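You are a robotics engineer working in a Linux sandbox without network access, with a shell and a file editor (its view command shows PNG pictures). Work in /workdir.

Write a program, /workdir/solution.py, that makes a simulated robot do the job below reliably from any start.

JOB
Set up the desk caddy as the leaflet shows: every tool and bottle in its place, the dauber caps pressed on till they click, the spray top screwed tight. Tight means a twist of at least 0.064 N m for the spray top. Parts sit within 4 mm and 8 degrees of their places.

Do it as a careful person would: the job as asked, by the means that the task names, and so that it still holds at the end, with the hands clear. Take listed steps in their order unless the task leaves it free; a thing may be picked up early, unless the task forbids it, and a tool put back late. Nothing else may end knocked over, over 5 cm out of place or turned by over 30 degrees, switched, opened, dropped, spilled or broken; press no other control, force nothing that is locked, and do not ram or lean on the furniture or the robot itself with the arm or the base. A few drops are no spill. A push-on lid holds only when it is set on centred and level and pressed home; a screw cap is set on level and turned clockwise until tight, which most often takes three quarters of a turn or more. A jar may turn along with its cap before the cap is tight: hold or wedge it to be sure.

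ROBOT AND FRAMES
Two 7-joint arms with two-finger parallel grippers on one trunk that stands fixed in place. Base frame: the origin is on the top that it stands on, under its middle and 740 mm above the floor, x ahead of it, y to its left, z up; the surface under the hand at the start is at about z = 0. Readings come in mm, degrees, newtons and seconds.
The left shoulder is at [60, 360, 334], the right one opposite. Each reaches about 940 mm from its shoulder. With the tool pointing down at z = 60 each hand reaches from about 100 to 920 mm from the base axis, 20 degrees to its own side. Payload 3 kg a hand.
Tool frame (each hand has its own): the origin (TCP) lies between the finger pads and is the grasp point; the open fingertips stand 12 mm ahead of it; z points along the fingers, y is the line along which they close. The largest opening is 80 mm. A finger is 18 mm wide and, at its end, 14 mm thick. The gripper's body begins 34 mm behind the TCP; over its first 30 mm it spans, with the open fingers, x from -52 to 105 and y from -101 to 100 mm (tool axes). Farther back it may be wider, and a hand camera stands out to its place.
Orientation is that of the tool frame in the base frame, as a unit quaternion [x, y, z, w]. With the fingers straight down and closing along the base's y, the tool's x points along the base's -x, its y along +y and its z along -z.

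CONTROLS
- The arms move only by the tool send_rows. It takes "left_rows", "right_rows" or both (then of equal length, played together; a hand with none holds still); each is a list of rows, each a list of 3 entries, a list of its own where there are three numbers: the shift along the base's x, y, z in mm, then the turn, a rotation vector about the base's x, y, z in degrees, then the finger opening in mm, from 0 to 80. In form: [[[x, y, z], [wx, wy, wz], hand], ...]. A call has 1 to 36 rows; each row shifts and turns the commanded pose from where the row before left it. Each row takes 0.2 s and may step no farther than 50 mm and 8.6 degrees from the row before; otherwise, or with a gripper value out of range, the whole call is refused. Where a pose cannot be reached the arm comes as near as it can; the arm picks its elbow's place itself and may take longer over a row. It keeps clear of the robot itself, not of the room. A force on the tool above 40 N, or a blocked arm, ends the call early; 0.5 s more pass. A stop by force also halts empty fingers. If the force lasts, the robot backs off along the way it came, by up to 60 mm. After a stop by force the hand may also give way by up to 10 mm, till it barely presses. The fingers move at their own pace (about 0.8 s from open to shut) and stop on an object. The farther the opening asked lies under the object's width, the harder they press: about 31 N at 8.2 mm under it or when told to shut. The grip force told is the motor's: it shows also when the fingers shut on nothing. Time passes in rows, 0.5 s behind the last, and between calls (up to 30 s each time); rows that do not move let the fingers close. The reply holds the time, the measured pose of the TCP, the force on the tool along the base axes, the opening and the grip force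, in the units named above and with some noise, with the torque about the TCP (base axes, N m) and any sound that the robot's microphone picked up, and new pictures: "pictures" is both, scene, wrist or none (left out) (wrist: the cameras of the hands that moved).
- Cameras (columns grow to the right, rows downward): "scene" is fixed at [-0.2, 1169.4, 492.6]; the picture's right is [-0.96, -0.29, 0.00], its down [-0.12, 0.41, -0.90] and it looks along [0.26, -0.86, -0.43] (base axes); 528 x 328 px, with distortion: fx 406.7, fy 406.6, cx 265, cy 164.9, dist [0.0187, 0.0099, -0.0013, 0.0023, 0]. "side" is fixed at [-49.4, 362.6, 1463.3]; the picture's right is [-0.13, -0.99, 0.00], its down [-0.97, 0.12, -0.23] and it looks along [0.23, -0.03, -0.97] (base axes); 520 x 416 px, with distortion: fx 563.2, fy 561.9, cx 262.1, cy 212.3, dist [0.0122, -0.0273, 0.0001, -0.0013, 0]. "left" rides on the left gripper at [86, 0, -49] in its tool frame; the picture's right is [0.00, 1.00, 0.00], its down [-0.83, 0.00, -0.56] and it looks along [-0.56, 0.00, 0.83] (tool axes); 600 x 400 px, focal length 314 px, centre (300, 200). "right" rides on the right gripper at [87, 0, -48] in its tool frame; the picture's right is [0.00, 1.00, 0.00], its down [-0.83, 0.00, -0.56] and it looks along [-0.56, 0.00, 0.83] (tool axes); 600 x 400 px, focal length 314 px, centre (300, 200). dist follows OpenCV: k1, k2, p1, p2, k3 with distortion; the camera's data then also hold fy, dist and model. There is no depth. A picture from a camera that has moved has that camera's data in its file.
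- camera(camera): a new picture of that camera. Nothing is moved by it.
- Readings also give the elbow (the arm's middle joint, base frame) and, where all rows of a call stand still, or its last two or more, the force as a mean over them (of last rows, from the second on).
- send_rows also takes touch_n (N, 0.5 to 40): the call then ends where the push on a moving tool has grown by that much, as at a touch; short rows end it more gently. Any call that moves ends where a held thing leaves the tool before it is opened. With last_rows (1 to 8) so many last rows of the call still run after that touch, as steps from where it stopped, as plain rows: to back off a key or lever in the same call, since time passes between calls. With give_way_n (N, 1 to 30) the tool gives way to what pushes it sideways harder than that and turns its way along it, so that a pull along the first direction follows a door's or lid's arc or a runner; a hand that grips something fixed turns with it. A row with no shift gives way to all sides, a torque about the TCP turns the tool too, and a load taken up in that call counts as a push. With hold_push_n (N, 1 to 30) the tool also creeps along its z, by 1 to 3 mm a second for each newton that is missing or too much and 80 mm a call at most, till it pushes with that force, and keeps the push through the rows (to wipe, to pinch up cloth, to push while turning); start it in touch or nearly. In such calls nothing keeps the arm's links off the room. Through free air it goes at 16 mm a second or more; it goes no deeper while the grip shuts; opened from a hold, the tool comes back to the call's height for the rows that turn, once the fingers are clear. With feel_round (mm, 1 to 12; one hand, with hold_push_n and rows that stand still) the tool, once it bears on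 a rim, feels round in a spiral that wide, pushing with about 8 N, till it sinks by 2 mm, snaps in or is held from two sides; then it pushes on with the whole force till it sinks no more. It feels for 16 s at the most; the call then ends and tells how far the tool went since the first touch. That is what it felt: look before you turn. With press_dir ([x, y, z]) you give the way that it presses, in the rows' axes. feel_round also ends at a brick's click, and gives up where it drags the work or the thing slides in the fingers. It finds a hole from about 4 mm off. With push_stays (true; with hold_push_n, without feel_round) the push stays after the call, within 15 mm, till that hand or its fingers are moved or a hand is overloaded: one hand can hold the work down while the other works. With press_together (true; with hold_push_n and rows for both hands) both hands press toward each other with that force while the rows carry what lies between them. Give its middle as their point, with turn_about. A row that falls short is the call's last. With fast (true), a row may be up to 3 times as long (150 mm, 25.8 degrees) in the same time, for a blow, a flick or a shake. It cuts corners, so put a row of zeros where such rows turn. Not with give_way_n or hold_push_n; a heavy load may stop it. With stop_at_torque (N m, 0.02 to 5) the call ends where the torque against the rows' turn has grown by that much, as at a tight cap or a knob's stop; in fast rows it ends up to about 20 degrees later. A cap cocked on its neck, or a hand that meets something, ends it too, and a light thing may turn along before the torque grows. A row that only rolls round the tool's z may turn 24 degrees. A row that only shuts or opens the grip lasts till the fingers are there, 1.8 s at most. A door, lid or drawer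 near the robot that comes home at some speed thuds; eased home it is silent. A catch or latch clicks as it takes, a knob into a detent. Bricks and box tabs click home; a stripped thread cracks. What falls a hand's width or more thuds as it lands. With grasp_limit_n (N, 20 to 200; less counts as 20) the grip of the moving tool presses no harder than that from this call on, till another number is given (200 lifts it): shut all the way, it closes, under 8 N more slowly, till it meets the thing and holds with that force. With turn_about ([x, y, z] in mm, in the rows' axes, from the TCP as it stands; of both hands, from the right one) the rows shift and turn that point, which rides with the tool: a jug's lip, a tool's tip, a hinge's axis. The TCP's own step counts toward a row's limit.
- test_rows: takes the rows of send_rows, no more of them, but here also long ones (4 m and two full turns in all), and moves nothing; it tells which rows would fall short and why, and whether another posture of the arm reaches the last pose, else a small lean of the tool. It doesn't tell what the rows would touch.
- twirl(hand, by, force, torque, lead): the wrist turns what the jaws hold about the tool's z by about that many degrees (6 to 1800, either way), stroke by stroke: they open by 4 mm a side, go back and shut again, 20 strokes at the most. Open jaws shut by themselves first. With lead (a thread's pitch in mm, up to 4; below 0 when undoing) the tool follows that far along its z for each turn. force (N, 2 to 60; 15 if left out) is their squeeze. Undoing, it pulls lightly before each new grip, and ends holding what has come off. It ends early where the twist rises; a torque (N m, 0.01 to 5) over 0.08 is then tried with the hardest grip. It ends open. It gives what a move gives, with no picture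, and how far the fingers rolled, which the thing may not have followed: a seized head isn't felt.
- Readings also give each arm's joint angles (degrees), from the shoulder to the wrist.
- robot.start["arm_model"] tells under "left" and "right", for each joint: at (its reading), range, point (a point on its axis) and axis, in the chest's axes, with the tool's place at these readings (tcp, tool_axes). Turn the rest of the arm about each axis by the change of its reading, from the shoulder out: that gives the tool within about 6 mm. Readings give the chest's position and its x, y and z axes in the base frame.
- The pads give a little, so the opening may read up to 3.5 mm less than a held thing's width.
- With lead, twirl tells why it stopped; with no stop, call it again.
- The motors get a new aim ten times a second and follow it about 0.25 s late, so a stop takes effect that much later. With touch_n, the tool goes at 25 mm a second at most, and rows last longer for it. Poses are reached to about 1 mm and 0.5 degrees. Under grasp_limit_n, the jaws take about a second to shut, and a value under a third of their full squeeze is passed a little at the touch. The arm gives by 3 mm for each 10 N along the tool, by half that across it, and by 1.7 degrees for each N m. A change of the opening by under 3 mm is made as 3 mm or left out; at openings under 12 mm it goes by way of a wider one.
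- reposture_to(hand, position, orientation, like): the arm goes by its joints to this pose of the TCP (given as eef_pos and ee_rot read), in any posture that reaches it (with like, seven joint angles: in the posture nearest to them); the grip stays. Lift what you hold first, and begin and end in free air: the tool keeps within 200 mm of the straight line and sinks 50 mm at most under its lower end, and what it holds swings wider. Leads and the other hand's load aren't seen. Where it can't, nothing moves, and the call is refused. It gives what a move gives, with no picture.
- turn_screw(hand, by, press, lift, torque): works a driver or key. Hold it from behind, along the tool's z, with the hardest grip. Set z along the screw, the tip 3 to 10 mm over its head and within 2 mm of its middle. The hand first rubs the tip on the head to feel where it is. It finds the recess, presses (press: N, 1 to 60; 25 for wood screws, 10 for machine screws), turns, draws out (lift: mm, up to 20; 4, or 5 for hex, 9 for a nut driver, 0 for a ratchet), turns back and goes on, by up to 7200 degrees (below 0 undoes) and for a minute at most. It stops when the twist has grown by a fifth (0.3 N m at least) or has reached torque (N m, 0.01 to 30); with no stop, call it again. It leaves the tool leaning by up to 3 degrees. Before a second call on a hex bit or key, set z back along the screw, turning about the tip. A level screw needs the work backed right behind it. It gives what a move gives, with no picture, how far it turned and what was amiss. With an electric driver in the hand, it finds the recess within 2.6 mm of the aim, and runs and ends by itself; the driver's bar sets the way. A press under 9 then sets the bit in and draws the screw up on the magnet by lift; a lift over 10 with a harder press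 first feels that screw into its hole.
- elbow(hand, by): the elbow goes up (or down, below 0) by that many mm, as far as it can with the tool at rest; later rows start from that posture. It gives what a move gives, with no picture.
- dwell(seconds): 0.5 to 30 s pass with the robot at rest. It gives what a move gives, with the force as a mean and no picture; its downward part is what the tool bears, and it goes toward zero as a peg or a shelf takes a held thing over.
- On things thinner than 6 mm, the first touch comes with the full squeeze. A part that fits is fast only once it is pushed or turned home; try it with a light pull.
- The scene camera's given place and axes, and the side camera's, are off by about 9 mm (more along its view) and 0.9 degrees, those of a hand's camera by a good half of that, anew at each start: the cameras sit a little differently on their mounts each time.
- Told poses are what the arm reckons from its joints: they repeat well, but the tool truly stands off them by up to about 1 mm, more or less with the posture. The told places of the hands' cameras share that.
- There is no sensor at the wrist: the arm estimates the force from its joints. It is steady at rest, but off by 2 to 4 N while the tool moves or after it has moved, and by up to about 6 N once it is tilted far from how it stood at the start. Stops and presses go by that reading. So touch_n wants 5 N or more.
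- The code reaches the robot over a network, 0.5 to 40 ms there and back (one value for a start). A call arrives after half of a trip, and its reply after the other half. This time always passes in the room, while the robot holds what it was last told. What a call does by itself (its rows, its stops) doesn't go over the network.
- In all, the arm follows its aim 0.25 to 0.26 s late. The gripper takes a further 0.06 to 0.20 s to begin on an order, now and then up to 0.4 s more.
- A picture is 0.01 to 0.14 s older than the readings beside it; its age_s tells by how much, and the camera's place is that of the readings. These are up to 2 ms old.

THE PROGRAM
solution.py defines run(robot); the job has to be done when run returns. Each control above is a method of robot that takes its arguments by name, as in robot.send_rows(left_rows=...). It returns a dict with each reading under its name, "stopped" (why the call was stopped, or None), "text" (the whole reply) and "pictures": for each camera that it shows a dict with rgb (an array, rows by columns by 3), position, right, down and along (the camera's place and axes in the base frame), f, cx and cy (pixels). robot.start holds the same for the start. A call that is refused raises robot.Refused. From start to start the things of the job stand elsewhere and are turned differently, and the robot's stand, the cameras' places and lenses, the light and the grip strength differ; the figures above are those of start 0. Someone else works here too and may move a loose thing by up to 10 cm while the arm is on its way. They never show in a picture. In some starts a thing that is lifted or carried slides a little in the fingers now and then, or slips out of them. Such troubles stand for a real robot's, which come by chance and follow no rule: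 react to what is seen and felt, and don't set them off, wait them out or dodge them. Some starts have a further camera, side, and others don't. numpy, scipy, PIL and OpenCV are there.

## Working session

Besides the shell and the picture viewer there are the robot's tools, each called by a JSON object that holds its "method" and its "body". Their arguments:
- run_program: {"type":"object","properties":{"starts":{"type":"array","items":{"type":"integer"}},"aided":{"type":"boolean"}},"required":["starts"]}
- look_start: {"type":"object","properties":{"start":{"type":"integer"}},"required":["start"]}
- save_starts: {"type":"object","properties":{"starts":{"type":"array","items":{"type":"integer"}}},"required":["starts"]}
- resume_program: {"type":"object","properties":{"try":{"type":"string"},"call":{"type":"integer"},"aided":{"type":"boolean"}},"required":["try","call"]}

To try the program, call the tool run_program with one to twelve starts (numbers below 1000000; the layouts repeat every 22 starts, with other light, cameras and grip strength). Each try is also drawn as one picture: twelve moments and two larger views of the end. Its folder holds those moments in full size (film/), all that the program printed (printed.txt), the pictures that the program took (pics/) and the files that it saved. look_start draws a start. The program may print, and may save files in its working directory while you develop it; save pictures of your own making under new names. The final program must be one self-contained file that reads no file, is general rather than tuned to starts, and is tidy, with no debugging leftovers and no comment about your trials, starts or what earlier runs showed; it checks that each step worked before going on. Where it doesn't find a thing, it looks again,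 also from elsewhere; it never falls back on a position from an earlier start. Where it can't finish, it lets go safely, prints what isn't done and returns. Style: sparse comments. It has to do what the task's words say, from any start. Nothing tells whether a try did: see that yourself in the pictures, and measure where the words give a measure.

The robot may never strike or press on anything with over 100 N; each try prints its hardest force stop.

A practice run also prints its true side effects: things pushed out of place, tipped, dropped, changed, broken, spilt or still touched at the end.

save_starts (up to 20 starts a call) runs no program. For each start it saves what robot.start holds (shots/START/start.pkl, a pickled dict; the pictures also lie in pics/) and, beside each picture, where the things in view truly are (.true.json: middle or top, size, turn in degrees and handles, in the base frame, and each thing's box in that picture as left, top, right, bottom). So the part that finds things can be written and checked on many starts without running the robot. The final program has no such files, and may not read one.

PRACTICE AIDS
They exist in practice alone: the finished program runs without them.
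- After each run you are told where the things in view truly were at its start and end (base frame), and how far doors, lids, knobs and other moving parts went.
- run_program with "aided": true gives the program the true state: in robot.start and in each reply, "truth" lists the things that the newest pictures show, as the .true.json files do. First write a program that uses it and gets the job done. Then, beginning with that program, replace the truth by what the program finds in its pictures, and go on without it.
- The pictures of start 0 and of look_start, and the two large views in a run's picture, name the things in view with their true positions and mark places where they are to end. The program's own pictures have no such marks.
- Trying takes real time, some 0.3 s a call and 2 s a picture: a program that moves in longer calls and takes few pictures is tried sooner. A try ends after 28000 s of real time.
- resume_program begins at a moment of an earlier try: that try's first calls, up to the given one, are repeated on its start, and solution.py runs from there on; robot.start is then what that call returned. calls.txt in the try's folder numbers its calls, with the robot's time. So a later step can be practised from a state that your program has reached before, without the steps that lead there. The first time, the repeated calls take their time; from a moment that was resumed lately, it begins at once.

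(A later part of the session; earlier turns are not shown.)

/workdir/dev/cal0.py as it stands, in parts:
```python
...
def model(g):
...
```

{"method": "run_program", "body": {"starts": [2]}}

```text
start 2: the program ran to its end; ended at 35 s after 33 calls; force stops 0; side effects: none; picture: runs/007_start2/film.png
truly, at the start (base frame, mm): desk caddy middle [308.0, 130.0, 15.0], turned -90.0 degrees; spotted cup middle [477.0, 229.0, 39.0], turned -61.0 degrees; dome brush middle [98.0, -17.0, 28.0], turned -123.0 degrees; caddy divider middle [458.0, 20.0, 44.0], turned -82.0 degrees; pocket ruler middle [293.0, 466.0, 16.0], turned 155.0 degrees; paper creaser middle [376.0, 438.0, 17.0], turned 155.0 degrees; black dauber middle [217.0, -103.0, 39.0], turned -46.0 degrees; teal dauber middle [452.0, -178.0, 39.0], turned -15.0 degrees; pink dauber middle [158.0, -239.0, 39.0], turned 130.0 degrees; spritz bottle middle [52.0, -155.0, 40.0], turned 114.0 degrees; mini mister middle [449.0, -84.0, 41.0], turned 50.0 degrees; stamp scrubber middle [595.0, -186.0, 31.0], turned 40.0 degrees; mop brush middle [249.0, 479.0, 20.0], turned 155.0 degrees; glue pen middle [339.0, 460.0, 20.0], turned 155.0 degrees; detail brush middle [414.0, 412.0, 19.0], turned 155.0 degrees; dauber cap middle [393.0, -126.0, 10.0], turned -35.0 degrees
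truly, at the end (base frame, mm): desk caddy middle [308.0, 130.0, 15.0], turned -90.0 degrees; spotted cup middle [477.0, 229.0, 39.0], turned -61.0 degrees; dome brush middle [98.0, -17.0, 28.0], turned -123.0 degrees; caddy divider middle [458.0, 20.0, 44.0], turned -82.0 degrees; pocket ruler middle [293.0, 466.0, 16.0], turned 155.0 degrees; paper creaser middle [376.0, 438.0, 17.0], turned 155.0 degrees; black dauber middle [217.0, -103.0, 39.0], turned -46.0 degrees; teal dauber middle [452.0, -178.0, 39.0], turned -15.0 degrees; pink dauber middle [158.0, -239.0, 39.0], turned 130.0 degrees; spritz bottle middle [52.0, -155.0, 40.0], turned 114.0 degrees; mini mister middle [449.0, -84.0, 41.0], turned 50.0 degrees; stamp scrubber middle [595.0, -186.0, 31.0], turned 40.0 degrees; mop brush middle [249.0, 479.0, 20.0], turned 155.0 degrees; glue pen middle [339.0, 460.0, 20.0], turned 155.0 degrees; detail brush middle [414.0, 412.0, 19.0], turned 155.0 degrees; dauber cap middle [393.0, -126.0, 10.0], turned -35.0 degrees
'left hand would fall short': "row 1, 2 (row 1: the arm would meet the robot's body; short by 25.0 mm and 0.0 degrees; no clear posture reaches the last pose from here)", 'pictures': {}}
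[300, -500, 20] {'stopped': None, 'text': 'left hand would fall short: row 1, 2 (row 1: the arm would meet the other arm; short by 246.0 mm and 0.0 degrees; no clear posture reaches the last pose from here)', 'left hand would fall short': 'row 1, 2 (row 1: the arm would meet the other arm; short by 246.0 mm and 0.0 degrees; no clear posture reaches the last pose from here)', 'pictures': {}}
{'stopped': None, 'text': 'left hand would fall short: row 2 (row 2: joint 2, 7 at its end (1 is at the shoulder); short by 1.0 mm and 167.0 degrees; another posture of the arm reaches the last pose)', 'left hand would fall short': 'row 2 (row 2: joint 2, 7 at its end (1 is at the shoulder); short by 1.0 mm and 167.0 degrees; another posture of the arm reaches the last pose)', 'pictures': {}}
near 25.8 [260.0, 395.7, 329.9] [0.001, 1.0, -0.002, 0.004] [2.3, -2.3, 0.0] [-19.8, -73.4, 7.8, 170.4, 7.9, 82.6, -18.6] None
near 27.1 [259.8, 396.6, 292.4] [0.0, 1.0, 0.0, 0.0] [0.0, -0.9, 0.8] [-45.7, -82.9, 32.8, 173.7, 32.6, 88.2, -42.3] None
clock: 27.1
left_eef_pos: [259.8, 396.6, 292.4]
left_ee_rot: [0.0, 1.0, 0.0, 0.0]
left_contact_force: [0.0, -0.9, 0.8]
left_wrist_torque: [0.05, 0.1, -0.14]
left_width: 80.1
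left_finger_force: 0.0
left_joint angles: [-45.7, -82.9, 32.8, 173.7, 32.6, 88.2, -42.3]
left_elbow: [-121.1, 111.1, 441.9]
left hand out of reach, approached as far as the arm can: row 2 (row 2: the arm would meet the robot's body; short by 37.0 mm and 0.0 degrees)
right_eef_pos: [350.6, -401.0, 351.3]
right_ee_rot: [0.0, 1.0, 0.001, 0.001]
right_contact_force: [-0.1, -0.6, 1.0]
right_wrist_torque: [0.22, -0.11, 0.08]
right_width: 80.1
right_finger_force: 0.1
right_joint angles: [7.7, -50.5, -13.5, 157.6, -10.8, 72.3, 2.3]
right_elbow: [-128.0, -404.9, 597.0]
left joints allow a turn about the tool's z of: [160.0, 0.0]
chest position: [-0.0, -0.3, 333.9]
chest axes: [[1.0, 0.0, 0.0], [0.0, 1.0, 0.0], [0.0, 0.0, 1.0]]
near 28.4 [400.3, 329.0, 329.2] [0.0, 1.0, 0.0, -0.002] [-1.6, -0.9, -0.7] [-51.4, -57.1, 48.0, 151.0, 39.5, 78.5, -29.7] None
near 30.7 [399.7, 0.8, 329.9] [0.0, 1.0, 0.0, 0.0] [-0.1, 0.1, 0.1] [-45.8, -59.6, 72.1, 124.3, 55.3, 86.1, 6.2] None
near 34.8 [400.4, 599.2, 330.9] [0.0, 1.0, -0.001, 0.0] [-0.2, -1.3, -0.4] [-78.4, -29.8, 39.8, 141.7, 20.9, 63.6, -52.2] None
```

```bash
cd /workdir; cat runs/007_start2/printed.txt | head -c 9000
```

```text
a 5.4 [399.9, 329.9, 329.7] [-0.002, 1.0, 0.003, 0.0] [0.0, 0.1, -0.5] [-19.2, -40.4, 22.3, 153.7, 15.4, 65.4, -8.2] None
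z 6.1 [399.9, 330.0, 329.6] [-0.001, 1.0, 0.0, 0.0] [0.1, 0.6, -0.7] [-19.1, -40.4, 22.2, 153.7, 15.6, 65.4, -8.4] None
z 6.8 [399.9, 330.1, 329.6] [-0.001, 1.0, 0.0, 0.0] [0.0, 0.5, -0.7] [-19.1, -40.4, 22.2, 153.7, 15.6, 65.4, -8.4] None
z 7.5 [399.9, 330.1, 329.6] [-0.001, 1.0, 0.0, 0.0] [0.0, 0.6, -0.6] [-19.1, -40.4, 22.2, 153.7, 15.6, 65.4, -8.4] None
d 8.6 [399.9, 330.1, 329.6] [-0.001, 1.0, 0.0, 0.0] [0.0, 0.6, -0.6] [-19.1, -40.4, 22.2, 153.7, 15.6, 65.4, -8.4] None
d 9.6 [399.9, 330.1, 329.6] [-0.001, 1.0, 0.0, 0.0] [0.0, 0.5, -0.7] [-19.1, -40.4, 22.2, 153.7, 15.6, 65.4, -8.4] None
s 10.3 [401.0, 330.2, 329.7] [-0.001, 1.0, 0.0, 0.0] [0.1, 0.2, -1.4] [-19.2, -40.2, 22.2, 153.5, 15.6, 65.3, -8.4] None
s 11.0 [400.9, 330.2, 329.7] [-0.001, 1.0, 0.0, 0.0] [0.0, 0.2, -1.4] [-19.2, -40.2, 22.2, 153.5, 15.6, 65.3, -8.4] None
s 11.7 [402.0, 330.2, 329.4] [-0.001, 1.0, 0.0, 0.0] [-0.6, -0.5, -1.1] [-19.2, -40.0, 22.3, 153.4, 15.5, 65.2, -8.3] None
s 12.4 [402.0, 330.2, 329.5] [-0.001, 1.0, 0.0, 0.0] [-0.6, -0.6, -1.1] [-19.2, -40.0, 22.3, 153.4, 15.5, 65.2, -8.3] None
s 13.1 [402.9, 329.8, 329.3] [-0.001, 1.0, 0.0, 0.0] [-0.6, -0.7, -0.9] [-19.2, -39.7, 22.3, 153.3, 15.5, 65.1, -8.3] None
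s 13.8 [402.9, 329.8, 329.4] [-0.001, 1.0, 0.0, 0.0] [-0.6, -0.6, -1.0] [-19.2, -39.8, 22.3, 153.3, 15.5, 65.1, -8.3] None
big 15.1 [402.5, 149.7, 329.6] [-0.001, 1.0, 0.003, 0.0] [0.0, 0.9, 0.0] [-12.1, -33.2, 40.0, 143.9, 22.7, 64.6, 12.9] (array([317.1, 149. , 378.1]), 0.04)
z 15.9 [402.6, 150.2, 329.6] [-0.001, 1.0, 0.0, 0.0] [-0.2, 0.7, 0.4] [-12.0, -33.3, 39.8, 144.1, 22.9, 64.5, 12.6] (array([317.2, 149.9, 378.4]), 0.03)
z 16.6 [402.7, 150.3, 329.9] [-0.001, 1.0, 0.0, 0.0] [-0.2, 0.7, 0.3] [-12.0, -33.3, 39.8, 144.0, 22.9, 64.5, 12.7] (array([317.3, 149.9, 378.4]), 0.03)
z 17.3 [402.7, 150.3, 329.9] [-0.001, 1.0, 0.0, 0.0] [-0.2, 0.8, 0.4] [-12.0, -33.3, 39.8, 144.0, 22.9, 64.5, 12.7] (array([317.3, 149.9, 378.4]), 0.053)
big 18.8 [402.9, 330.4, 330.0] [-0.001, 1.0, -0.001, 0.0] [0.9, -1.2, -0.6] [-19.6, -39.8, 22.5, 153.2, 15.7, 65.3, -8.6] None
z 19.5 [403.1, 330.3, 330.1] [-0.001, 1.0, 0.0, 0.0] [0.8, -1.2, -0.6] [-19.6, -39.8, 22.6, 153.2, 15.7, 65.2, -8.5] None
rot 21.6 [403.0, 330.3, 329.9] [-0.561, 0.828, 0.002, 0.0] [0.5, -0.6, 0.8] [-34.0, -44.9, 35.1, 152.4, 25.5, 68.9, 51.1] None
z 22.4 [403.0, 330.3, 329.9] [-0.559, 0.829, 0.002, 0.001] [0.5, -0.7, 0.7] [-33.9, -44.9, 35.0, 152.4, 25.4, 68.9, 50.8] None
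rot 24.5 [403.2, 329.9, 330.2] [0.003, 1.0, -0.001, 0.0] [1.5, 0.9, 0.4] [-18.8, -39.6, 21.8, 153.2, 15.2, 65.1, -8.4] None
[260, 396, 140] {'stopped': None, 'text': "left hand would fall short: row 2 (row 2: the arm would meet the robot's body; short by 160.0 mm and 0.0 degrees; another posture of the arm reaches the last pose)", 'left hand would fall short': "row 2 (row 2: the arm would meet the robot's body; short by 160.0 mm and 0.0 degrees; another posture of the arm reaches the last pose)", 'pictures': {}}
[200, 396, 140] {'stopped': None, 'text': 'left hand would fall short: row 2 (row 2: joint 4 at its end (1 is at the shoulder); short by 187.0 mm and 0.0 degrees; no clear posture reaches the last pose from here; it does with the tool turned by [-21.0, 21.0, 0.0] degrees about the base axes)', 'left hand would fall short': 'row 2 (row 2: joint 4 at its end (1 is at the shoulder); short by 187.0 mm and 0.0 degrees; no clear posture reaches the last pose from here; it does with the tool turned by [-21.0, 21.0, 0.0] degrees about the base axes)', 'pictures': {}}
[260, 396, 60] {'stopped': None, 'text': "left hand would fall short: row 2 (row 2: the arm would meet the robot's body; short by 242.0 mm and 0.0 degrees; no clear posture reaches the last pose from here; it does with the tool turned by [-15.0, 0.0, 0.0] degrees about the base axes)", 'left hand would fall short': "row 2 (row 2: the arm would meet the robot's body; short by 242.0 mm and 0.0 degrees; no clear posture reaches the last pose from here; it does with the tool turned by [-15.0, 0.0, 0.0] degrees about the base axes)", 'pictures': {}}
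[160, 273, 20] {'stopped': None, 'text': "left hand would fall short: row 1, 2 (row 1: the arm would meet the robot's body; short by 25.0 mm and 0.0 degrees; no clear posture reaches the last pose from here)", 'left hand would fall short': "row 1, 2 (row 1: the arm would meet the robot's body; short by 25.0 mm and 0.0 degrees; no clear posture reaches the last pose from here)", 'pictures': {}}
[300, -500, 20] {'stopped': None, 'text': 'left hand would fall short: row 1, 2 (row 1: the arm would meet the other arm; short by 246.0 mm and 0.0 degrees; no clear posture reaches the last pose from here)', 'left hand would fall short': 'row 1, 2 (row 1: the arm would meet the other arm; short by 246.0 mm and 0.0 degrees; no clear posture reaches the last pose from here)', 'pictures': {}}
{'stopped': None, 'text': 'left hand would fall short: row 2 (row 2: joint 2, 7 at its end (1 is at the shoulder); short by 1.0 mm and 167.0 degrees; another posture of the arm reaches the last pose)', 'left hand would fall short': 'row 2 (row 2: joint 2, 7 at its end (1 is at the shoulder); short by 1.0 mm and 167.0 degrees; another posture of the arm reaches the last pose)', 'pictures': {}}
near 25.8 [260.0, 395.7, 329.9] [0.001, 1.0, -0.002, 0.004] [2.3, -2.3, 0.0] [-19.8, -73.4, 7.8, 170.4, 7.9, 82.6, -18.6] None
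near 27.1 [259.8, 396.6, 292.4] [0.0, 1.0, 0.0, 0.0] [0.0, -0.9, 0.8] [-45.7, -82.9, 32.8, 173.7, 32.6, 88.2, -42.3] None
clock: 27.1
left_eef_pos: [259.8, 396.6, 292.4]
left_ee_rot: [0.0, 1.0, 0.0, 0.0]
left_contact_force: [0.0, -0.9, 0.8]
left_wrist_torque: [0.05, 0.1, -0.14]
left_width: 80.1
left_finger_force: 0.0
left_joint angles: [-45.7, -82.9, 32.8, 173.7, 32.6, 88.2, -42.3]
left_elbow: [-121.1, 111.1, 441.9]
left hand out of reach, approached as far as the arm can: row 2 (row 2: the arm would meet the robot's body; short by 37.0 mm and 0.0 degrees)
right_eef_pos: [350.6, -401.0, 351.3]
right_ee_rot: [0.0, 1.0, 0.001, 0.001]
right_contact_force: [-0.1, -0.6, 1.0]
right_wrist_torque: [0.22, -0.11, 0.08]
right_width: 80.1
right_finger_force: 0.1
right_joint angles: [7.7, -50.5, -13.5, 157.6, -10.8, 72.3, 2.3]
right_elbow: [-128.0, -404.9, 597.0]
left joints allow a turn about the tool's z of: [160.0, 0.0]
chest position: [-0.0, -0.3, 333.9]
chest axes: [[1.0, 0.0, 0.0], [0.0, 1.0, 0.0], [0.0, 0.0, 1.0]]
near 28.4 [400.3, 329.0, 329.2] [0.0, 1.0, 0.0, -0.002] [-1.6, -0.9, -0.7] [-51.4, -57.1, 48.0, 151.0, 39.5, 78.5, -29.7] None
near 30.7 [399.7, 0.8, 329.9] [0.0, 1.0, 0.0, 0.0] [-0.1, 0.1, 0.1] [-45.8, -59.6, 72.1, 124.3, 55.3, 86.1, 6.2] None
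near 34.8 [400.4, 599.2, 330.9] [0.0, 1.0, -0.001, 0.0] [-0.2, -1.3, -0.4] [-78.4, -29.8, 39.8, 141.7, 20.9, 63.6, -52.2] None
```

```bash
cd /workdir; ls . dev runs
python3 - <<'E'
import pickle,numpy as np
from scipy.spatial.transform import Rotation as Rot
np.set_printoptions(suppress=True,precision=3,linewidth=150)
for s in (0,2,7):
  d=pickle.load(open(f'shots/{s}/start.pkl','rb'))
  for h in('left','right'):
    m=d['arm_model'][h]; P=np.array(m['point']);A=np.array(m['axis']);T=np.array(m['tcp']);X=np.array(m['tool_axes']).T
    for j in range(7):
        R=Rot.from_rotvec(-A[j]/np.linalg.norm(A[j])*m['at'][j],degrees=True).as_matrix();c=P[j].copy()
        P[j:]=(P[j:]-c)@R.T+c;A[j:]=A[j:]@R.T;T=R@(T-c)+c;X=R@X
    if s==0: print(h);print(np.c_[P,A]);print(X)
    print(T)
E
```

```text
.:
dev
pics
runs
shots
solution.py
start0
view

dev:
base0.py
cal0.py
cal2.pkl
geo.py
mosaic.py
tab.py

runs:
002_start1
004_start0
005_start0
006_start2
007_start2
left
[[ 60.    360.      0.      0.      0.     -1.   ]
 [ 60.    360.      0.      0.      1.     -0.   ]
 [ 60.008 359.992 316.018   0.     -0.     -1.   ]
 [142.557 359.997 316.051   0.      1.      0.   ]
 [ 60.069 359.996 700.022   0.     -0.     -1.   ]
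 [ 60.069 359.996 700.022   0.      1.      0.   ]
 [-27.919 360.01  807.016   0.     -0.     -1.   ]]
[[ 1.  0. -0.]
 [-0.  1.  0.]
 [ 0. -0.  1.]]
[-27.925 360.063 907.016]
right
[[  60.    -360.       0.       0.       0.       1.   ]
 [  60.    -360.       0.      -0.       1.      -0.   ]
 [  60.042 -359.983  316.082   -0.      -0.       1.   ]
 [ 142.472 -359.912  316.08    -0.       1.       0.   ]
 [  59.998 -360.     700.133    0.      -0.       1.   ]
 [  59.998 -360.     700.133   -0.       1.      -0.   ]
 [ -27.978 -360.018  807.149    0.      -0.       1.   ]]
[[ 1. -0.  0.]
 [ 0.  1. -0.]
 [-0.  0.  1.]]
[ -27.912 -359.969  907.149]
[-27.875 359.976 906.958]
[ -28.003 -359.994  906.997]
[-27.971 359.912 906.99 ]
[ -27.925 -359.976  907.037]
```

```bash
cd /workdir; cat > dev/kin0.py <<'E'
import pickle,numpy as np
from scipy.spatial.transform import Rotation as Rot
np.set_printoptions(suppress=True,precision=1,linewidth=170)
P0=np.array([[0,0,0],[0,0,0],[0,0,316],[82.5,0,316],[0,0,700],[0,0,700],[-88,0,807.]]);T0=np.array([-88,0,907.])
def fk(h,q):
    sg=-1 if h=='left' else 1; o=np.array([60,-sg*360,334.])
    A0=np.array([[0,0,sg],[0,1,0]]*3+[[0,0,sg]],float)
    R=np.eye(3);t=o.copy();P=[];A=[]
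    for j in range(7):
        P.append(R@P0[j]+t);A.append(R@A0[j]);R=R@Rot.from_rotvec(A0[j]*q[j],degrees=True).as_matrix();t=P[-1]-R@P0[j]
    p=R@T0+t;P=np.array(P);A=np.array(A)
    return p,R,np.r_[np.cross(A,p-P).T/1000,A.T]
def follow(h,q,rows,W=np.ones(7)):
    p,R,_=fk(h,q);q=np.array(q,float)
    for d,w,_ in rows:
        p=p+d;R=Rot.from_rotvec(w,degrees=True).as_matrix()@R
        for i in range(5):
            a,B,J=fk(h,q);e=np.r_[(p-a)/1000,Rot.from_matrix(R@B.T).as_rotvec()]
            q+=np.degrees(W*(J.T@np.linalg.solve((J*W)@J.T+1e-5*np.eye(6),e)))
    return q
if __name__=='__main__':
  for run in('006_start2',):
    L=pickle.load(open(f'runs/{run}/log.pkl','rb'));prev=L[0]
    for r in L[1:]:
        if r['call'][0]!='send_rows':continue
        h='left' if 'left_rows' in r['call'][1] else 'right'
        q0=prev[h+'_joint angles'];q1=np.array(r[h+'_joint angles']);prev=r
        if abs(q1-q0).max()<2: continue
        q=follow(h,q0,r['call'][1][h+'_rows']);print(h[0],q1,'err',q1-q,'fk',fk(h,q1)[0]-r[h+'_eef_pos'])
E
python3 dev/kin0.py
```

```text
r [  7.8 -50.6 -13.5 157.7 -10.8  72.4   2.4] err [ 0.3 -0.  -0.2 -0.1 -0.1  0.2  0.2] fk [-0.3  0.2 -0.1]
l [ -1.3 -39.1  36.2 148.9  23.5  66.2 -16.6] err [ 0.  -0.1  0.1  0.1 -0.3 -0.2  0.3] fk [-0.3 -0.2 -0.3]
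l [-10.5   5.3  51.2 133.4  -0.2  77.3   6.9] err [ 3.4 -0.1 -3.6 -0.3  0.4  0.2 -0.4] fk [ 0.3  0.5 -0.1]
l [-19.6 -14.5  42.8 151.1  41.   67.7  30.2] err [-1.1 -0.4  1.1  0.1  0.7 -0.  -0.3] fk [ 0.8 -0.2  0.4]
l [  0.7 -11.7  59.3 146.5 -16.2  64.2 -37.9] err [ 0.8  0.3 -0.5 -0.1 -0.5  0.1  0.2] fk [-0.  -0.1  0.3]
l [ 16.1 -30.   20.7 169.5  16.3  39.8 -83.3] err [ 1.1  0.1 -1.4  0.2 -0.6 -0.3  0.5] fk [0.2 0.1 0.4]
l [ 13.  -45.   41.5 173.9  37.9  49.5 -16.6] err [-2.  -1.2  2.5 -0.   2.3  0.9 -1.7] fk [ 0.2  0.3 -0.1]
l [ -0.6 -44.2  61.8 163.4  49.7  53.4  52.8] err [ 0.4  0.2 -0.3  0.1 -0.3 -0.4  0.4] fk [0.  0.2 0.2]
l [ -7.7  44.   54.4 104.6 -17.8 104.5  25.6] err [ 1.2 -0.8 -1.5 -0.1  0.7 -0.2 -1.1] fk [0.3 0.4 0. ]
l [-37.4  20.2  70.4 141.8 -18.5  67.8  15.5] err [-0.5  0.5  0.5 -0.1 -0.2  0.   0.3] fk [ 0.3 -0.3 -0. ]
l [-14.4  34.1  61.5 126.  -21.4  73.8  29.6] err [ 0.   0.2  0.1 -0.2 -0.3  0.4  0.3] fk [ 0.2  0.6 -0.1]
l [-65.5  24.4 113.6 121.4 -10.6 101.8  22.9] err [ 1.6  2.  -1.   0.1 -1.2  0.1  1.7] fk [-0.3 -0.1  0. ]
l [-91.1  37.2 130.8 142.  -29.6  67.3  58.3] err [ 0.1  0.1 -0.1  0.1  0.  -0.2 -0.3] fk [ 0.2  0.4 -0.4]
l [-145.4   49.8  135.9  167.3 -123.7   20.9   98.5] err [ -9.8 -10.8  10.1  -2.6  -3.2 -11.4  11.8] fk [0.5 0.6 0.3]
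l [-123.9   53.   135.7  151.8  -35.3   74.7   36.2] err [11.9  7.3 -9.1 -0.9 -9.2  5.3  8.4] fk [-0.  -0.1  0.2]
l [-144.9   67.9  124.1  142.1  -50.2   90.9    4.7] err [-0.5 -0.1  0.2  0.2  0.  -0.4 -0. ] fk [-0.1  0.2  0.2]
r [ 37.5   4.1  22.5 114.1  -1.8  62.2  16. ] err [-1.7  0.1  2.   0.  -0.1  0.1  0.4] fk [-0.5  0.1 -0.5]
r [43.8 37.7 19.9 83.9 -1.8 92.7 18.4] err [ 1.4 -0.5 -1.9  0.3  1.1 -0.2 -1. ] fk [-0.7  0.4  0.4]
r [ 51.   31.5  27.3  96.3 -33.5  86.8 -25.5] err [ 0.2  0.2 -0.1 -0.3 -0.1  0.4 -0.2] fk [-0.3 -0.  -0.3]
r [ 34.9  16.5  15.6 118.8  33.1  59.7  54.8] err [-0.2  0.   0.  -0.4 -0.5  0.6  0.7] fk [-0.   0.2  0.5]
r [ 55.   11.2  14.7 126.6  -4.7  42.2  97.6] err [-0.1 -0.1  0.1  0.4 -0.4 -0.7  0.2] fk [-0.2 -0.1 -0. ]
r [ 46.3   2.6  19.  137.9  -1.5  39.6  21.5] err [-0.5  0.1  0.5 -0.1 -0.1  0.1  0.3] fk [-0.5 -0.1 -0.5]
r [ 38.7   6.1  19.1 133.5  -3.1  41.  -55. ] err [-0.9  0.2  0.8 -0.3 -0.2  0.4  0. ] fk [ 0.3  0.3 -0. ]
r [ 54.9  67.4   8.6  34.8  -0.5 125.1   4.4] err [-39.5 -33.8   3.7  51.2  20.7 -19.  -19.8] fk [-0.1 -0.  -0.2]
r [56.2 53.3  8.4 65.1  3.  94.3 17.5] err [ 0.3 -0.1 -0.3  0.1 -0.1 -0.2 -0. ] fk [ 0.1 -0.2 -0.1]
r [ 49.6  33.1   7.8 100.4   2.9  80.   11. ] err [-0.6 -0.1  0.5  0.1 -0.  -0.1 -0.1] fk [0.6 0.2 0.5]
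r [ 51.4  31.7  10.8  68.    4.1 113.5  17.7] err [-0.7  0.   1.1  0.1 -0.5  0.1  0.2] fk [-0.1 -0.1 -0.1]
r [ 51.4   8.5   3.9 108.   -0.4  63.6  56. ] err [-0.7  0.1  0.6 -0.1  0.1  0.   0.4] fk [ 0.2 -0.4 -0.3]
r [ 77.   38.  -10.4  76.9 -61.6  57.9 101.5] err [ 2.  -0.  -3.   0.3  1.7 -1.3 -0.7] fk [-0.2  0.2  0.3]
r [58.2 50.3 12.6 43.  -9.8 87.6 66.6] err [ 0.2  0.9  0.1 -1.7 -0.4  1.  -0.1] fk [ 0.6 -0.1  0.3]
r [ 17.2 -52.8 -21.4 157.5 -17.9  73.8   9.1] err [ 1.3 -0.5 -1.2  0.1 -1.3  0.1  1. ] fk [0.3 0.2 0.1]
l [-92.7  55.9 129.1 148.3 -41.3  78.7 -27.6] err [ 0.  -0.8  0.2 -0.2  0.3 -0.1  0.1] fk [-0.2 -0.5  0. ]
r [ 58.3 -31.6 -23.3 147.5 -13.6  62.7 -45.4] err [-0.4  0.1  0.3 -0.1  0.2  0.1 -0.1] fk [-0.4 -0.1 -0.4]
r [ 95.7 -47.8 -59.4 160.6  21.   12.5 -76.5] err [ 0.2 -0.6 -0.7  0.  -2.3  0.3  1.3] fk [-0.1  0.   0.2]
l [-101.6   49.4  134.6  149.6  -34.5   72.8   11.4] err [ 0.3 -0.1 -0.1 -0.3 -0.2  0.2  0.2] fk [ 0.2 -0.6  0.7]
l [-111.2   43.4  142.1  150.4  -27.1   68.6   49.7] err [-0.4 -0.1  0.2  0.1  0.1 -0.1 -0.2] fk [-0.   0.2 -0.2]
l [-117.1   40.6  147.   150.8  -22.9   66.6   91.1] err [ 3.8  1.3 -3.1 -0.2 -2.8  0.9  2.3] fk [0.2 0.3 0. ]
l [-136.1   35.6  163.8  151.7  -10.5   62.9  119. ] err [ -9.4  -1.8   8.5   0.5   5.8  -1.7 -11.4] fk [ 0.3 -0.1 -0.1]
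```

```bash
cd /workdir; mkdir -p src
cat > src/10_kin.py <<'E'
import cv2
import numpy as np
from scipy import ndimage
from scipy.spatial.transform import Rotation

HANDS = ("left", "right")
UP = np.array([0.0, 0.0, 1.0])
DOWN = np.diag([-1.0, 1.0, -1.0])


# ---------------------------------------------------------------- geometry

def turn(axis, degrees):
    """Rotation about a unit axis; degrees may be an array."""
    k = np.cross(np.eye(3), np.asarray(axis, float))
    a = np.radians(degrees)[..., None, None]
    return np.eye(3) + np.sin(a) * k + (1 - np.cos(a)) * (k @ k)


def rx(degrees):
    return turn((1, 0, 0), degrees)


def ry(degrees):
    return turn((0, 1, 0), degrees)


def rz(degrees):
    return turn((0, 0, 1), degrees)


def rotvec(R):
    return Rotation.from_matrix(R).as_rotvec(degrees=True)


def rotmat(v):
    return Rotation.from_rotvec(v, degrees=True).as_matrix()


def norm(v):
    return np.linalg.norm(v, axis=-1)


def unit(v):
    return v / np.maximum(norm(v), 1e-9)[..., None]


def wrap(degrees):
    return (degrees + 180) % 360 - 180


def heading(v):
    return np.degrees(np.arctan2(v[1], v[0]))


class Pose:
    def __init__(self, p=(0, 0, 0), R=np.eye(3)):
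        self.p, self.R = np.array(p, float), np.array(R, float)

    def __matmul__(self, other):
        return Pose(self.p + self.R @ other.p, self.R @ other.R)

    def __call__(self, points):
        return np.asarray(points, float) @ self.R.T + self.p

    def inv(self):
        return Pose(-self.p @ self.R, self.R.T)

    def shifted(self, by):
        return Pose(self.p + by, self.R)

    def raised(self, by):
        return self.shifted(UP * by)

    def at_height(self, z):
        return self.raised(z - self.p[2])

    def nudged(self, x):
        """Shifted by x[:3] and turned by x[3:], both in its own axes."""
        return self @ Pose(x[:3], rotmat(x[3:6]))

    def towards(self, other, share):
        return Pose(self.p + share * (other.p - self.p), rotmat(share * rotvec(other.R @ self.R.T)) @ self.R)

    def tilt(self):
        return np.degrees(np.arccos(np.clip(self.R[2, 2], -1, 1)))


def flat_pose(x, y, z=0.0, yaw=0.0):
    return Pose((x, y, z), rz(yaw))


def tool_axes(yaw, lean=0.0):
    """Fingers down, camera looking towards yaw; a positive lean moves the wrist that way."""
    return rz(yaw) @ ry(lean) @ DOWN


def steps_between(a, b, mm=45.0, degrees=8.0):
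    return max(1, int(np.ceil(max(norm(b.p - a.p) / mm, norm(rotvec(b.R @ a.R.T)) / degrees))))


# ---------------------------------------------------------------- arm model

# link, centre with all joints at zero (from the shoulder), radius
LINK_BALLS = np.array([
    (0, 0, 0, -290, 85), (0, -85, 0, -290, 85), (0, 0, 0, -210, 65), (1, 0, 0, -140, 62),
    (1, 0, -35, -70, 62), (1, 0, -68, 0, 65), (2, 0, 68, 0, 65), (2, 0, 35, 70, 62), (2, 0, 0, 140, 60),
    (3, 0, 0, 215, 58), (3, 40, 30, 275, 56), (3, 82, 55, 316, 58), (4, 82, -55, 316, 58),
    (4, 35, -30, 365, 56), (4, 0, 0, 420, 58), (5, 0, 0, 475, 56), (5, 0, 50, 535, 42), (5, 0, 80, 590, 34),
    (5, 0, 85, 645, 36), (5, 0, 78, 700, 52), (6, 0, 0, 700, 54), (6, -50, 0, 690, 48), (6, -88, 0, 680, 48),
    (7, -88, 0, 745, 46), (7, -88, 0, 780, 46)], float)


class Chain:
    """Kinematics of one arm; every method takes a batch of postures."""

    def __init__(self, model, chest):
        point, axis = np.array(model["point"], float), unit(np.array(model["axis"], float))
        tcp = np.array(model["tcp"], float)
        for j, angle in enumerate(model["at"]):
            R, c = turn(axis[j], -angle), point[j].copy()
            point[j:], axis[j:], tcp = (point[j:] - c) @ R.T + c, axis[j:] @ R.T, R @ (tcp - c) + c
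        self.point, self.axis, self.tcp = point + chest, np.round(axis), tcp + chest
        self.low, self.high = np.array(model["range"], float).T
        self.shoulder = self.point[0]

    def links(self, q):
        R, t = [np.tile(np.eye(3), (len(q), 1, 1))], [np.zeros((len(q), 3))]
        for j in range(7):
            pivot = R[-1] @ self.point[j] + t[-1]
            R.append(R[-1] @ turn(self.axis[j], q[:, j]))
            t.append(pivot - R[-1] @ self.point[j])
        return np.stack(R, 1), np.stack(t, 1)

    def tool(self, q):
        R, t = self.links(q)
        return R[:, 7] @ self.tcp + t[:, 7], R[:, 7]

    def balls(self, q):
        R, t = self.links(q)
        link = LINK_BALLS[:, 0].astype(int)
        return np.einsum("nkij,kj->nki", R[:, link], LINK_BALLS[:, 1:4] + self.shoulder) + t[:, link]

    def solve(self, q, p, R, rounds):
        """Least-motion steps to the poses, as the robot's own controller makes them."""
        for _ in range(rounds):
            Rs, ts = self.links(q)
            tcp = Rs[:, 7] @ self.tcp + ts[:, 7]
            axes = np.einsum("nkij,kj->nki", Rs[:, :7], self.axis)
            pivots = np.einsum("nkij,kj->nki", Rs[:, :7], self.point) + ts[:, :7]
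            J = np.concatenate([np.cross(axes, tcp[:, None] - pivots) / 1000, axes], 2)
            miss = np.c_[(p - tcp) / 1000, np.radians(rotvec(R @ Rs[:, 7].transpose(0, 2, 1)))]
            gain = np.linalg.solve(J.transpose(0, 2, 1) @ J + 2e-4 * np.eye(6), miss[..., None])
            step = np.degrees(J @ gain)[..., 0]
            q = np.clip(q + step / np.maximum(1, abs(step).max(1) / 20)[:, None], self.low, self.high)
        tcp, axes = self.tool(q)
        return q, (norm(p - tcp) < 1.5) & (norm(rotvec(R @ axes.transpose(0, 2, 1))) < 0.7)

    def postures(self, p, R, swivels=(0, -25, 25, -55, 55, -90, 90)):
        """Several postures for each pose, shaped (poses, swivels, 7), and which of them reach it."""
        p, R = np.repeat(p, len(swivels), 0), np.repeat(R, len(swivels), 0)
        swivel = np.tile(swivels, len(p) // len(swivels))
        sense = self.axis[0, 2]
        wrist = p - 150 * R[:, :, 2] - self.shoulder
        bearing = np.degrees(np.arctan2(wrist[:, 1], wrist[:, 0]))
        far = np.clip((norm(wrist) - 300) / 500, 0, 1)
        q = np.c_[sense * bearing - 0.8 * swivel, -15 + 70 * far, swivel, 160 - 100 * far,
                  0 * far, 35 + 35 * far, 0 * far]
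        local = self.tool(q)[1].transpose(0, 2, 1) @ R
        roll = sense * np.degrees(np.arctan2(local[:, 1, 0] - local[:, 0, 1], local[:, 0, 0] + local[:, 1, 1]))
        middle = (self.low[6] + self.high[6]) / 2
        q[:, 6] = middle + wrap(roll - middle)
        q, ok = self.solve(q, p, R, 16)
        return q.reshape(-1, len(swivels), 7), ok.reshape(-1, len(swivels))

    def slack(self, q):
        return np.minimum(q - self.low, self.high - q).min(-1)
E
cat > dev/rec.py <<'E'


import pickle as _pickle, traceback as _tb
class _Rec:
    def __init__(s,robot):
        s.r=robot; s.start=robot.start; s.Refused=robot.Refused; s.log=[s.strip(robot.start)]
    def strip(s,r):
        r=dict(r); r['pictures']={c:{**p,'rgb':cv2.imencode('.png',p['rgb'],[cv2.IMWRITE_PNG_COMPRESSION,1])[1]} for c,p in (r.get('pictures') or {}).items()}; return r
    def __getattr__(s,n):
        f=getattr(s.r,n)
        def g(**k):
            try: r=f(**k)
            except s.Refused as e:
                s.log.append({'call':(n,k),'refused':str(e)}); raise
            s.log.append({**s.strip(r),'call':(n,k)}); return r
        return g
_run=run
LOG=None
def run(robot):
    global LOG
    np.set_printoptions(suppress=True,precision=2,linewidth=170)
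    robot=_Rec(robot); LOG=robot.log
    try: _run(robot)
    finally: _pickle.dump(robot.log,open('log.pkl','wb'))
E
cat > dev/exp_survey.py <<'E'
def run(robot):
    S=robot.start
    ch={h:Chain(S['arm_model'][h],np.array([0,0,334.])) for h in HANDS}
    st={'r':S}
    def cur(h): return Pose(st['r'][h+'_eef_pos'],Rotation.from_quat(st['r'][h+'_ee_rot']).as_matrix())
    def rows(h,T,hold=0,**k):
        a=cur(h);n=steps_between(a,T)
        st['r']=robot.send_rows(**{h+'_rows':[[((T.p-a.p)/n).tolist(),(rotvec(T.R@a.R.T)/n).tolist(),80]]*n+[[[0,0,0],[0,0,0],80]]*hold},**k)
    def hop(h,T):
        q,ok=ch[h].postures(T.p[None],T.R[None]);q=q[0];ok=ok[0]&(ch[h].slack(q)>4)
        if not ok.any(): print('no ik',h,T.p);return False
        q=q[ok.argmax()]
        t0=st['r']['clock'];q0=np.array(st['r'][h+'_joint angles'])
        try: st['r']=robot.reposture_to(hand=h,position=T.p.tolist(),orientation=Rotation.from_matrix(T.R).as_quat().tolist(),like=q.tolist())
        except robot.Refused as e: print('refused',h,T.p,q,e);return False
        print(h,T.p,'dq',abs(q-q0).max().round(),'dt',round(st['r']['clock']-t0,1),'qerr',st['r'][h+'_joint angles']-q,cur(h).p-T.p,st['r']['stopped'])
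        return True
    def shot(h): rows(h,cur(h),2,pictures='wrist')
    def view(C,yaw,lean):
        R=tool_axes(yaw,lean);return Pose(np.array(C)-R@[86,0,-49],R)
    cad=[t for t in S['truth'] if t['name']=='desk caddy'][0];cx,cy,_=cad['centre']
    for h in HANDS: rows(h,cur(h).at_height(380))
    park={'left':Pose([200,760,380],tool_axes(70)),'right':Pose([200,-760,380],tool_axes(-70))}
    for h in HANDS: hop(h,park[h])
    ys=cy+np.array([-570,-380,-190,0,190,380,570])
    for h in HANDS:
        sg=1 if h=='left' else -1
        Y=sorted([y for y in ys if (y>cy-10 if h=='left' else y<cy+10)],key=lambda y:-sg*y)
        for x,y in [(440,y) for y in Y]+[(200,y) for y in Y[::-1]]:
            for yaw in (0,-sg*35,sg*35,-sg*70):
                if hop(h,view([x,y,420],yaw,34)): shot(h);break
        b=heading(np.array([cx,cy])-ch[h].shoulder[:2])
        for yaw,lean in ((b-50,34),(b+50,34),(b,5),(b,20)):
            R=tool_axes(yaw,lean);T=view(np.array([cx,cy,30])-250*R@[-.563,0,.8265],yaw,lean)
            if hop(h,T.at_height(330)): rows(h,T,3,pictures='wrist');rows(h,T.at_height(330))
        if h==('left' if cy>100 else 'right'):
            if hop(h,Pose([500,cy-55,330],tool_axes(0,-15))): rows(h,Pose([500,cy-55,230],tool_axes(0,-15)),2,pictures='wrist');rows(h,cur(h).at_height(330))
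        hop(h,park[h])
E
cat src/10_kin.py dev/exp_survey.py dev/rec.py > solution.py
```

```text
(no output)
```

{"method": "run_program", "body": {"starts": [46], "aided": true}}

```text
start 46: the program ran to its end; ended at 112 s after 65 calls; force stops 0; side effects: none; picture: runs/008_start46/film.png
truly, at the start (base frame, mm): desk caddy middle [308.0, 130.0, 15.0], turned -90.0 degrees; spotted cup middle [477.0, 229.0, 39.0], turned -61.0 degrees; dome brush middle [98.0, -17.0, 28.0], turned -123.0 degrees; caddy divider middle [458.0, 20.0, 44.0], turned -82.0 degrees; pocket ruler middle [293.0, 466.0, 16.0], turned 155.0 degrees; paper creaser middle [376.0, 438.0, 17.0], turned 155.0 degrees; black dauber middle [217.0, -103.0, 39.0], turned -46.0 degrees; teal dauber middle [452.0, -178.0, 39.0], turned -15.0 degrees; pink dauber middle [158.0, -239.0, 39.0], turned 130.0 degrees; spritz bottle middle [52.0, -155.0, 40.0], turned 114.0 degrees; mini mister middle [449.0, -84.0, 41.0], turned 50.0 degrees; stamp scrubber middle [595.0, -186.0, 31.0], turned 40.0 degrees; mop brush middle [249.0, 479.0, 20.0], turned 155.0 degrees; glue pen middle [339.0, 460.0, 20.0], turned 155.0 degrees; detail brush middle [414.0, 412.0, 19.0], turned 155.0 degrees; dauber cap middle [393.0, -126.0, 10.0], turned -35.0 degrees
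truly, at the end (base frame, mm): desk caddy middle [308.0, 130.0, 15.0], turned -90.0 degrees; spotted cup middle [477.0, 229.0, 39.0], turned -61.0 degrees; dome brush middle [98.0, -17.0, 28.0], turned -123.0 degrees; caddy divider middle [458.0, 20.0, 44.0], turned -82.0 degrees; pocket ruler middle [293.0, 466.0, 16.0], turned 155.0 degrees; paper creaser middle [376.0, 438.0, 17.0], turned 155.0 degrees; black dauber middle [217.0, -103.0, 39.0], turned -46.0 degrees; teal dauber middle [452.0, -178.0, 39.0], turned -15.0 degrees; pink dauber middle [158.0, -239.0, 39.0], turned 130.0 degrees; spritz bottle middle [52.0, -155.0, 40.0], turned 114.0 degrees; mini mister middle [449.0, -84.0, 41.0], turned 50.0 degrees; stamp scrubber middle [595.0, -186.0, 31.0], turned 40.0 degrees; mop brush middle [249.0, 479.0, 20.0], turned 155.0 degrees; glue pen middle [339.0, 460.0, 20.0], turned 155.0 degrees; detail brush middle [414.0, 412.0, 19.0], turned 155.0 degrees; dauber cap middle [393.0, -126.0, 10.0], turned -35.0 degrees
-0.12 -0.39] [-0.2   0.6   0.21] None
left [243.9  510.   331.29] dq 41.0 dt 1.9 qerr [ 0.37 -0.26 -0.48  0.03 -0.03 -0.02  0.12] [-0.3   0.2   0.41] None
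left [243.9  700.   331.29] dq 22.0 dt 1.4 qerr [ 0.02  0.18 -0.07 -0.08  0.16  0.17  0.05] [-0.1   0.4  -0.59] None
left [305.88  87.3  330.  ] dq 107.0 dt 3.8 qerr [-0.49  0.14  0.47 -0.18  0.14  0.21 -0.05] [-0.28  0.1  -0.1 ] None
left [350.42 135.33 330.  ] dq 60.0 dt 2.2 qerr [ 1.6  -0.16 -1.57  0.12 -0.24 -0.19  0.25] [-0.02  0.17  0.  ] None
left [278.08 157.75 330.  ] dq 30.0 dt 1.6 qerr [-0.84 -0.25  0.8   0.13  0.5  -0.08 -0.3 ] [-0.18  0.25  0.4 ] None
left [309.81 128.33 330.  ] dq 20.0 dt 1.3 qerr [-1.24  0.01  1.1  -0.    0.3  -0.01 -0.3 ] [0.39 0.07 0.1 ] None
left [500.  75. 330.] dq 44.0 dt 1.8 qerr [-2.14  0.06  2.17 -0.1   0.66  0.14 -0.42] [-0.2 -0.5 -0.3] None
left [200. 760. 380.] dq 104.0 dt 3.7 qerr [ 1.51 -0.13 -1.4  -0.01 -0.4   0.04  0.21] [-0.3  0.   0.2] None
right [ 483.9  -440.    331.29] dq 61.0 dt 2.5 qerr [-7.44 -0.13  7.58  0.18 -0.42 -0.14  0.25] [ 0.1   0.3  -0.29] None
right [ 483.9  -250.    331.29] dq 26.0 dt 2.3 qerr [-15.04   0.11  15.24  -0.01  -0.47  -0.23   0.37] [ 0.6  -0.3  -0.19] None
right [483.9  -60.   331.29] dq 30.0 dt 1.6 qerr [-0.48  0.06  0.51 -0.14 -0.08  0.01  0.07] [ 0.2   0.1  -0.19] None
right [483.9  130.   331.29] dq 35.0 dt 1.8 qerr [-1.47  0.23  2.38  0.01 -1.39 -0.05  0.65] [-0.7  -0.2  -0.29] None
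right [243.9  130.   331.29] dq 47.0 dt 2.9 qerr [-4.72  0.26  4.96 -0.15 -0.27  0.03  0.13] [-0.3   0.5   0.01] None
right [243.9  -60.   331.29] dq 28.0 dt 1.6 qerr [-1.62 -0.03  1.42  0.13  0.42 -0.01 -0.38] [-0.2   0.   -0.79] None
right [ 243.9  -250.    331.29] dq 21.0 dt 1.4 qerr [-0.89 -0.06  0.56  0.09  0.31  0.05 -0.81] [ 0.   -0.5   0.21] None
right [ 243.9  -440.    331.29] dq 42.0 dt 1.9 qerr [ 0.68  0.36 -0.8  -0.17 -0.18  0.12  0.43] [ 0.2  -0.5  -0.09] None
right [349.63 139.73 330.  ] dq 66.0 dt 2.8 qerr [-1.41  0.22  1.73 -0.21 -0.55  0.02  0.45] [ 0.17  0.27 -0.5 ] None
right [291.19 169.31 330.  ] dq 77.0 dt 2.5 qerr [-1.39 -0.18  1.67 -0.01 -0.44 -0.08  0.35] [0.11 0.39 0.2 ] None
right [289.57  93.59 330.  ] dq 34.0 dt 1.7 qerr [-8.75 -0.    8.5  -0.01  0.9   0.01 -0.5 ] [-0.07  0.21  0.1 ] None
right [309.11 132.2  330.  ] dq 23.0 dt 1.4 qerr [-3.35  0.11  3.8  -0.1  -1.    0.09  0.8 ] [-0.01  0.3   0.3 ] None
right [ 200. -760.  380.] dq 131.0 dt 4.4 qerr [ 1.31 -0.03 -1.2  -0.01 -0.5   0.14  0.31] [-0.2  0.5 -0.4] None
```

```bash
cd /workdir; sed -i "s/^        print(h,T.p,'dq'.*$//" dev/exp_survey.py; cat src/10_kin.py dev/exp_survey.py dev/rec.py > solution.py
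```

```text
(no output)
```

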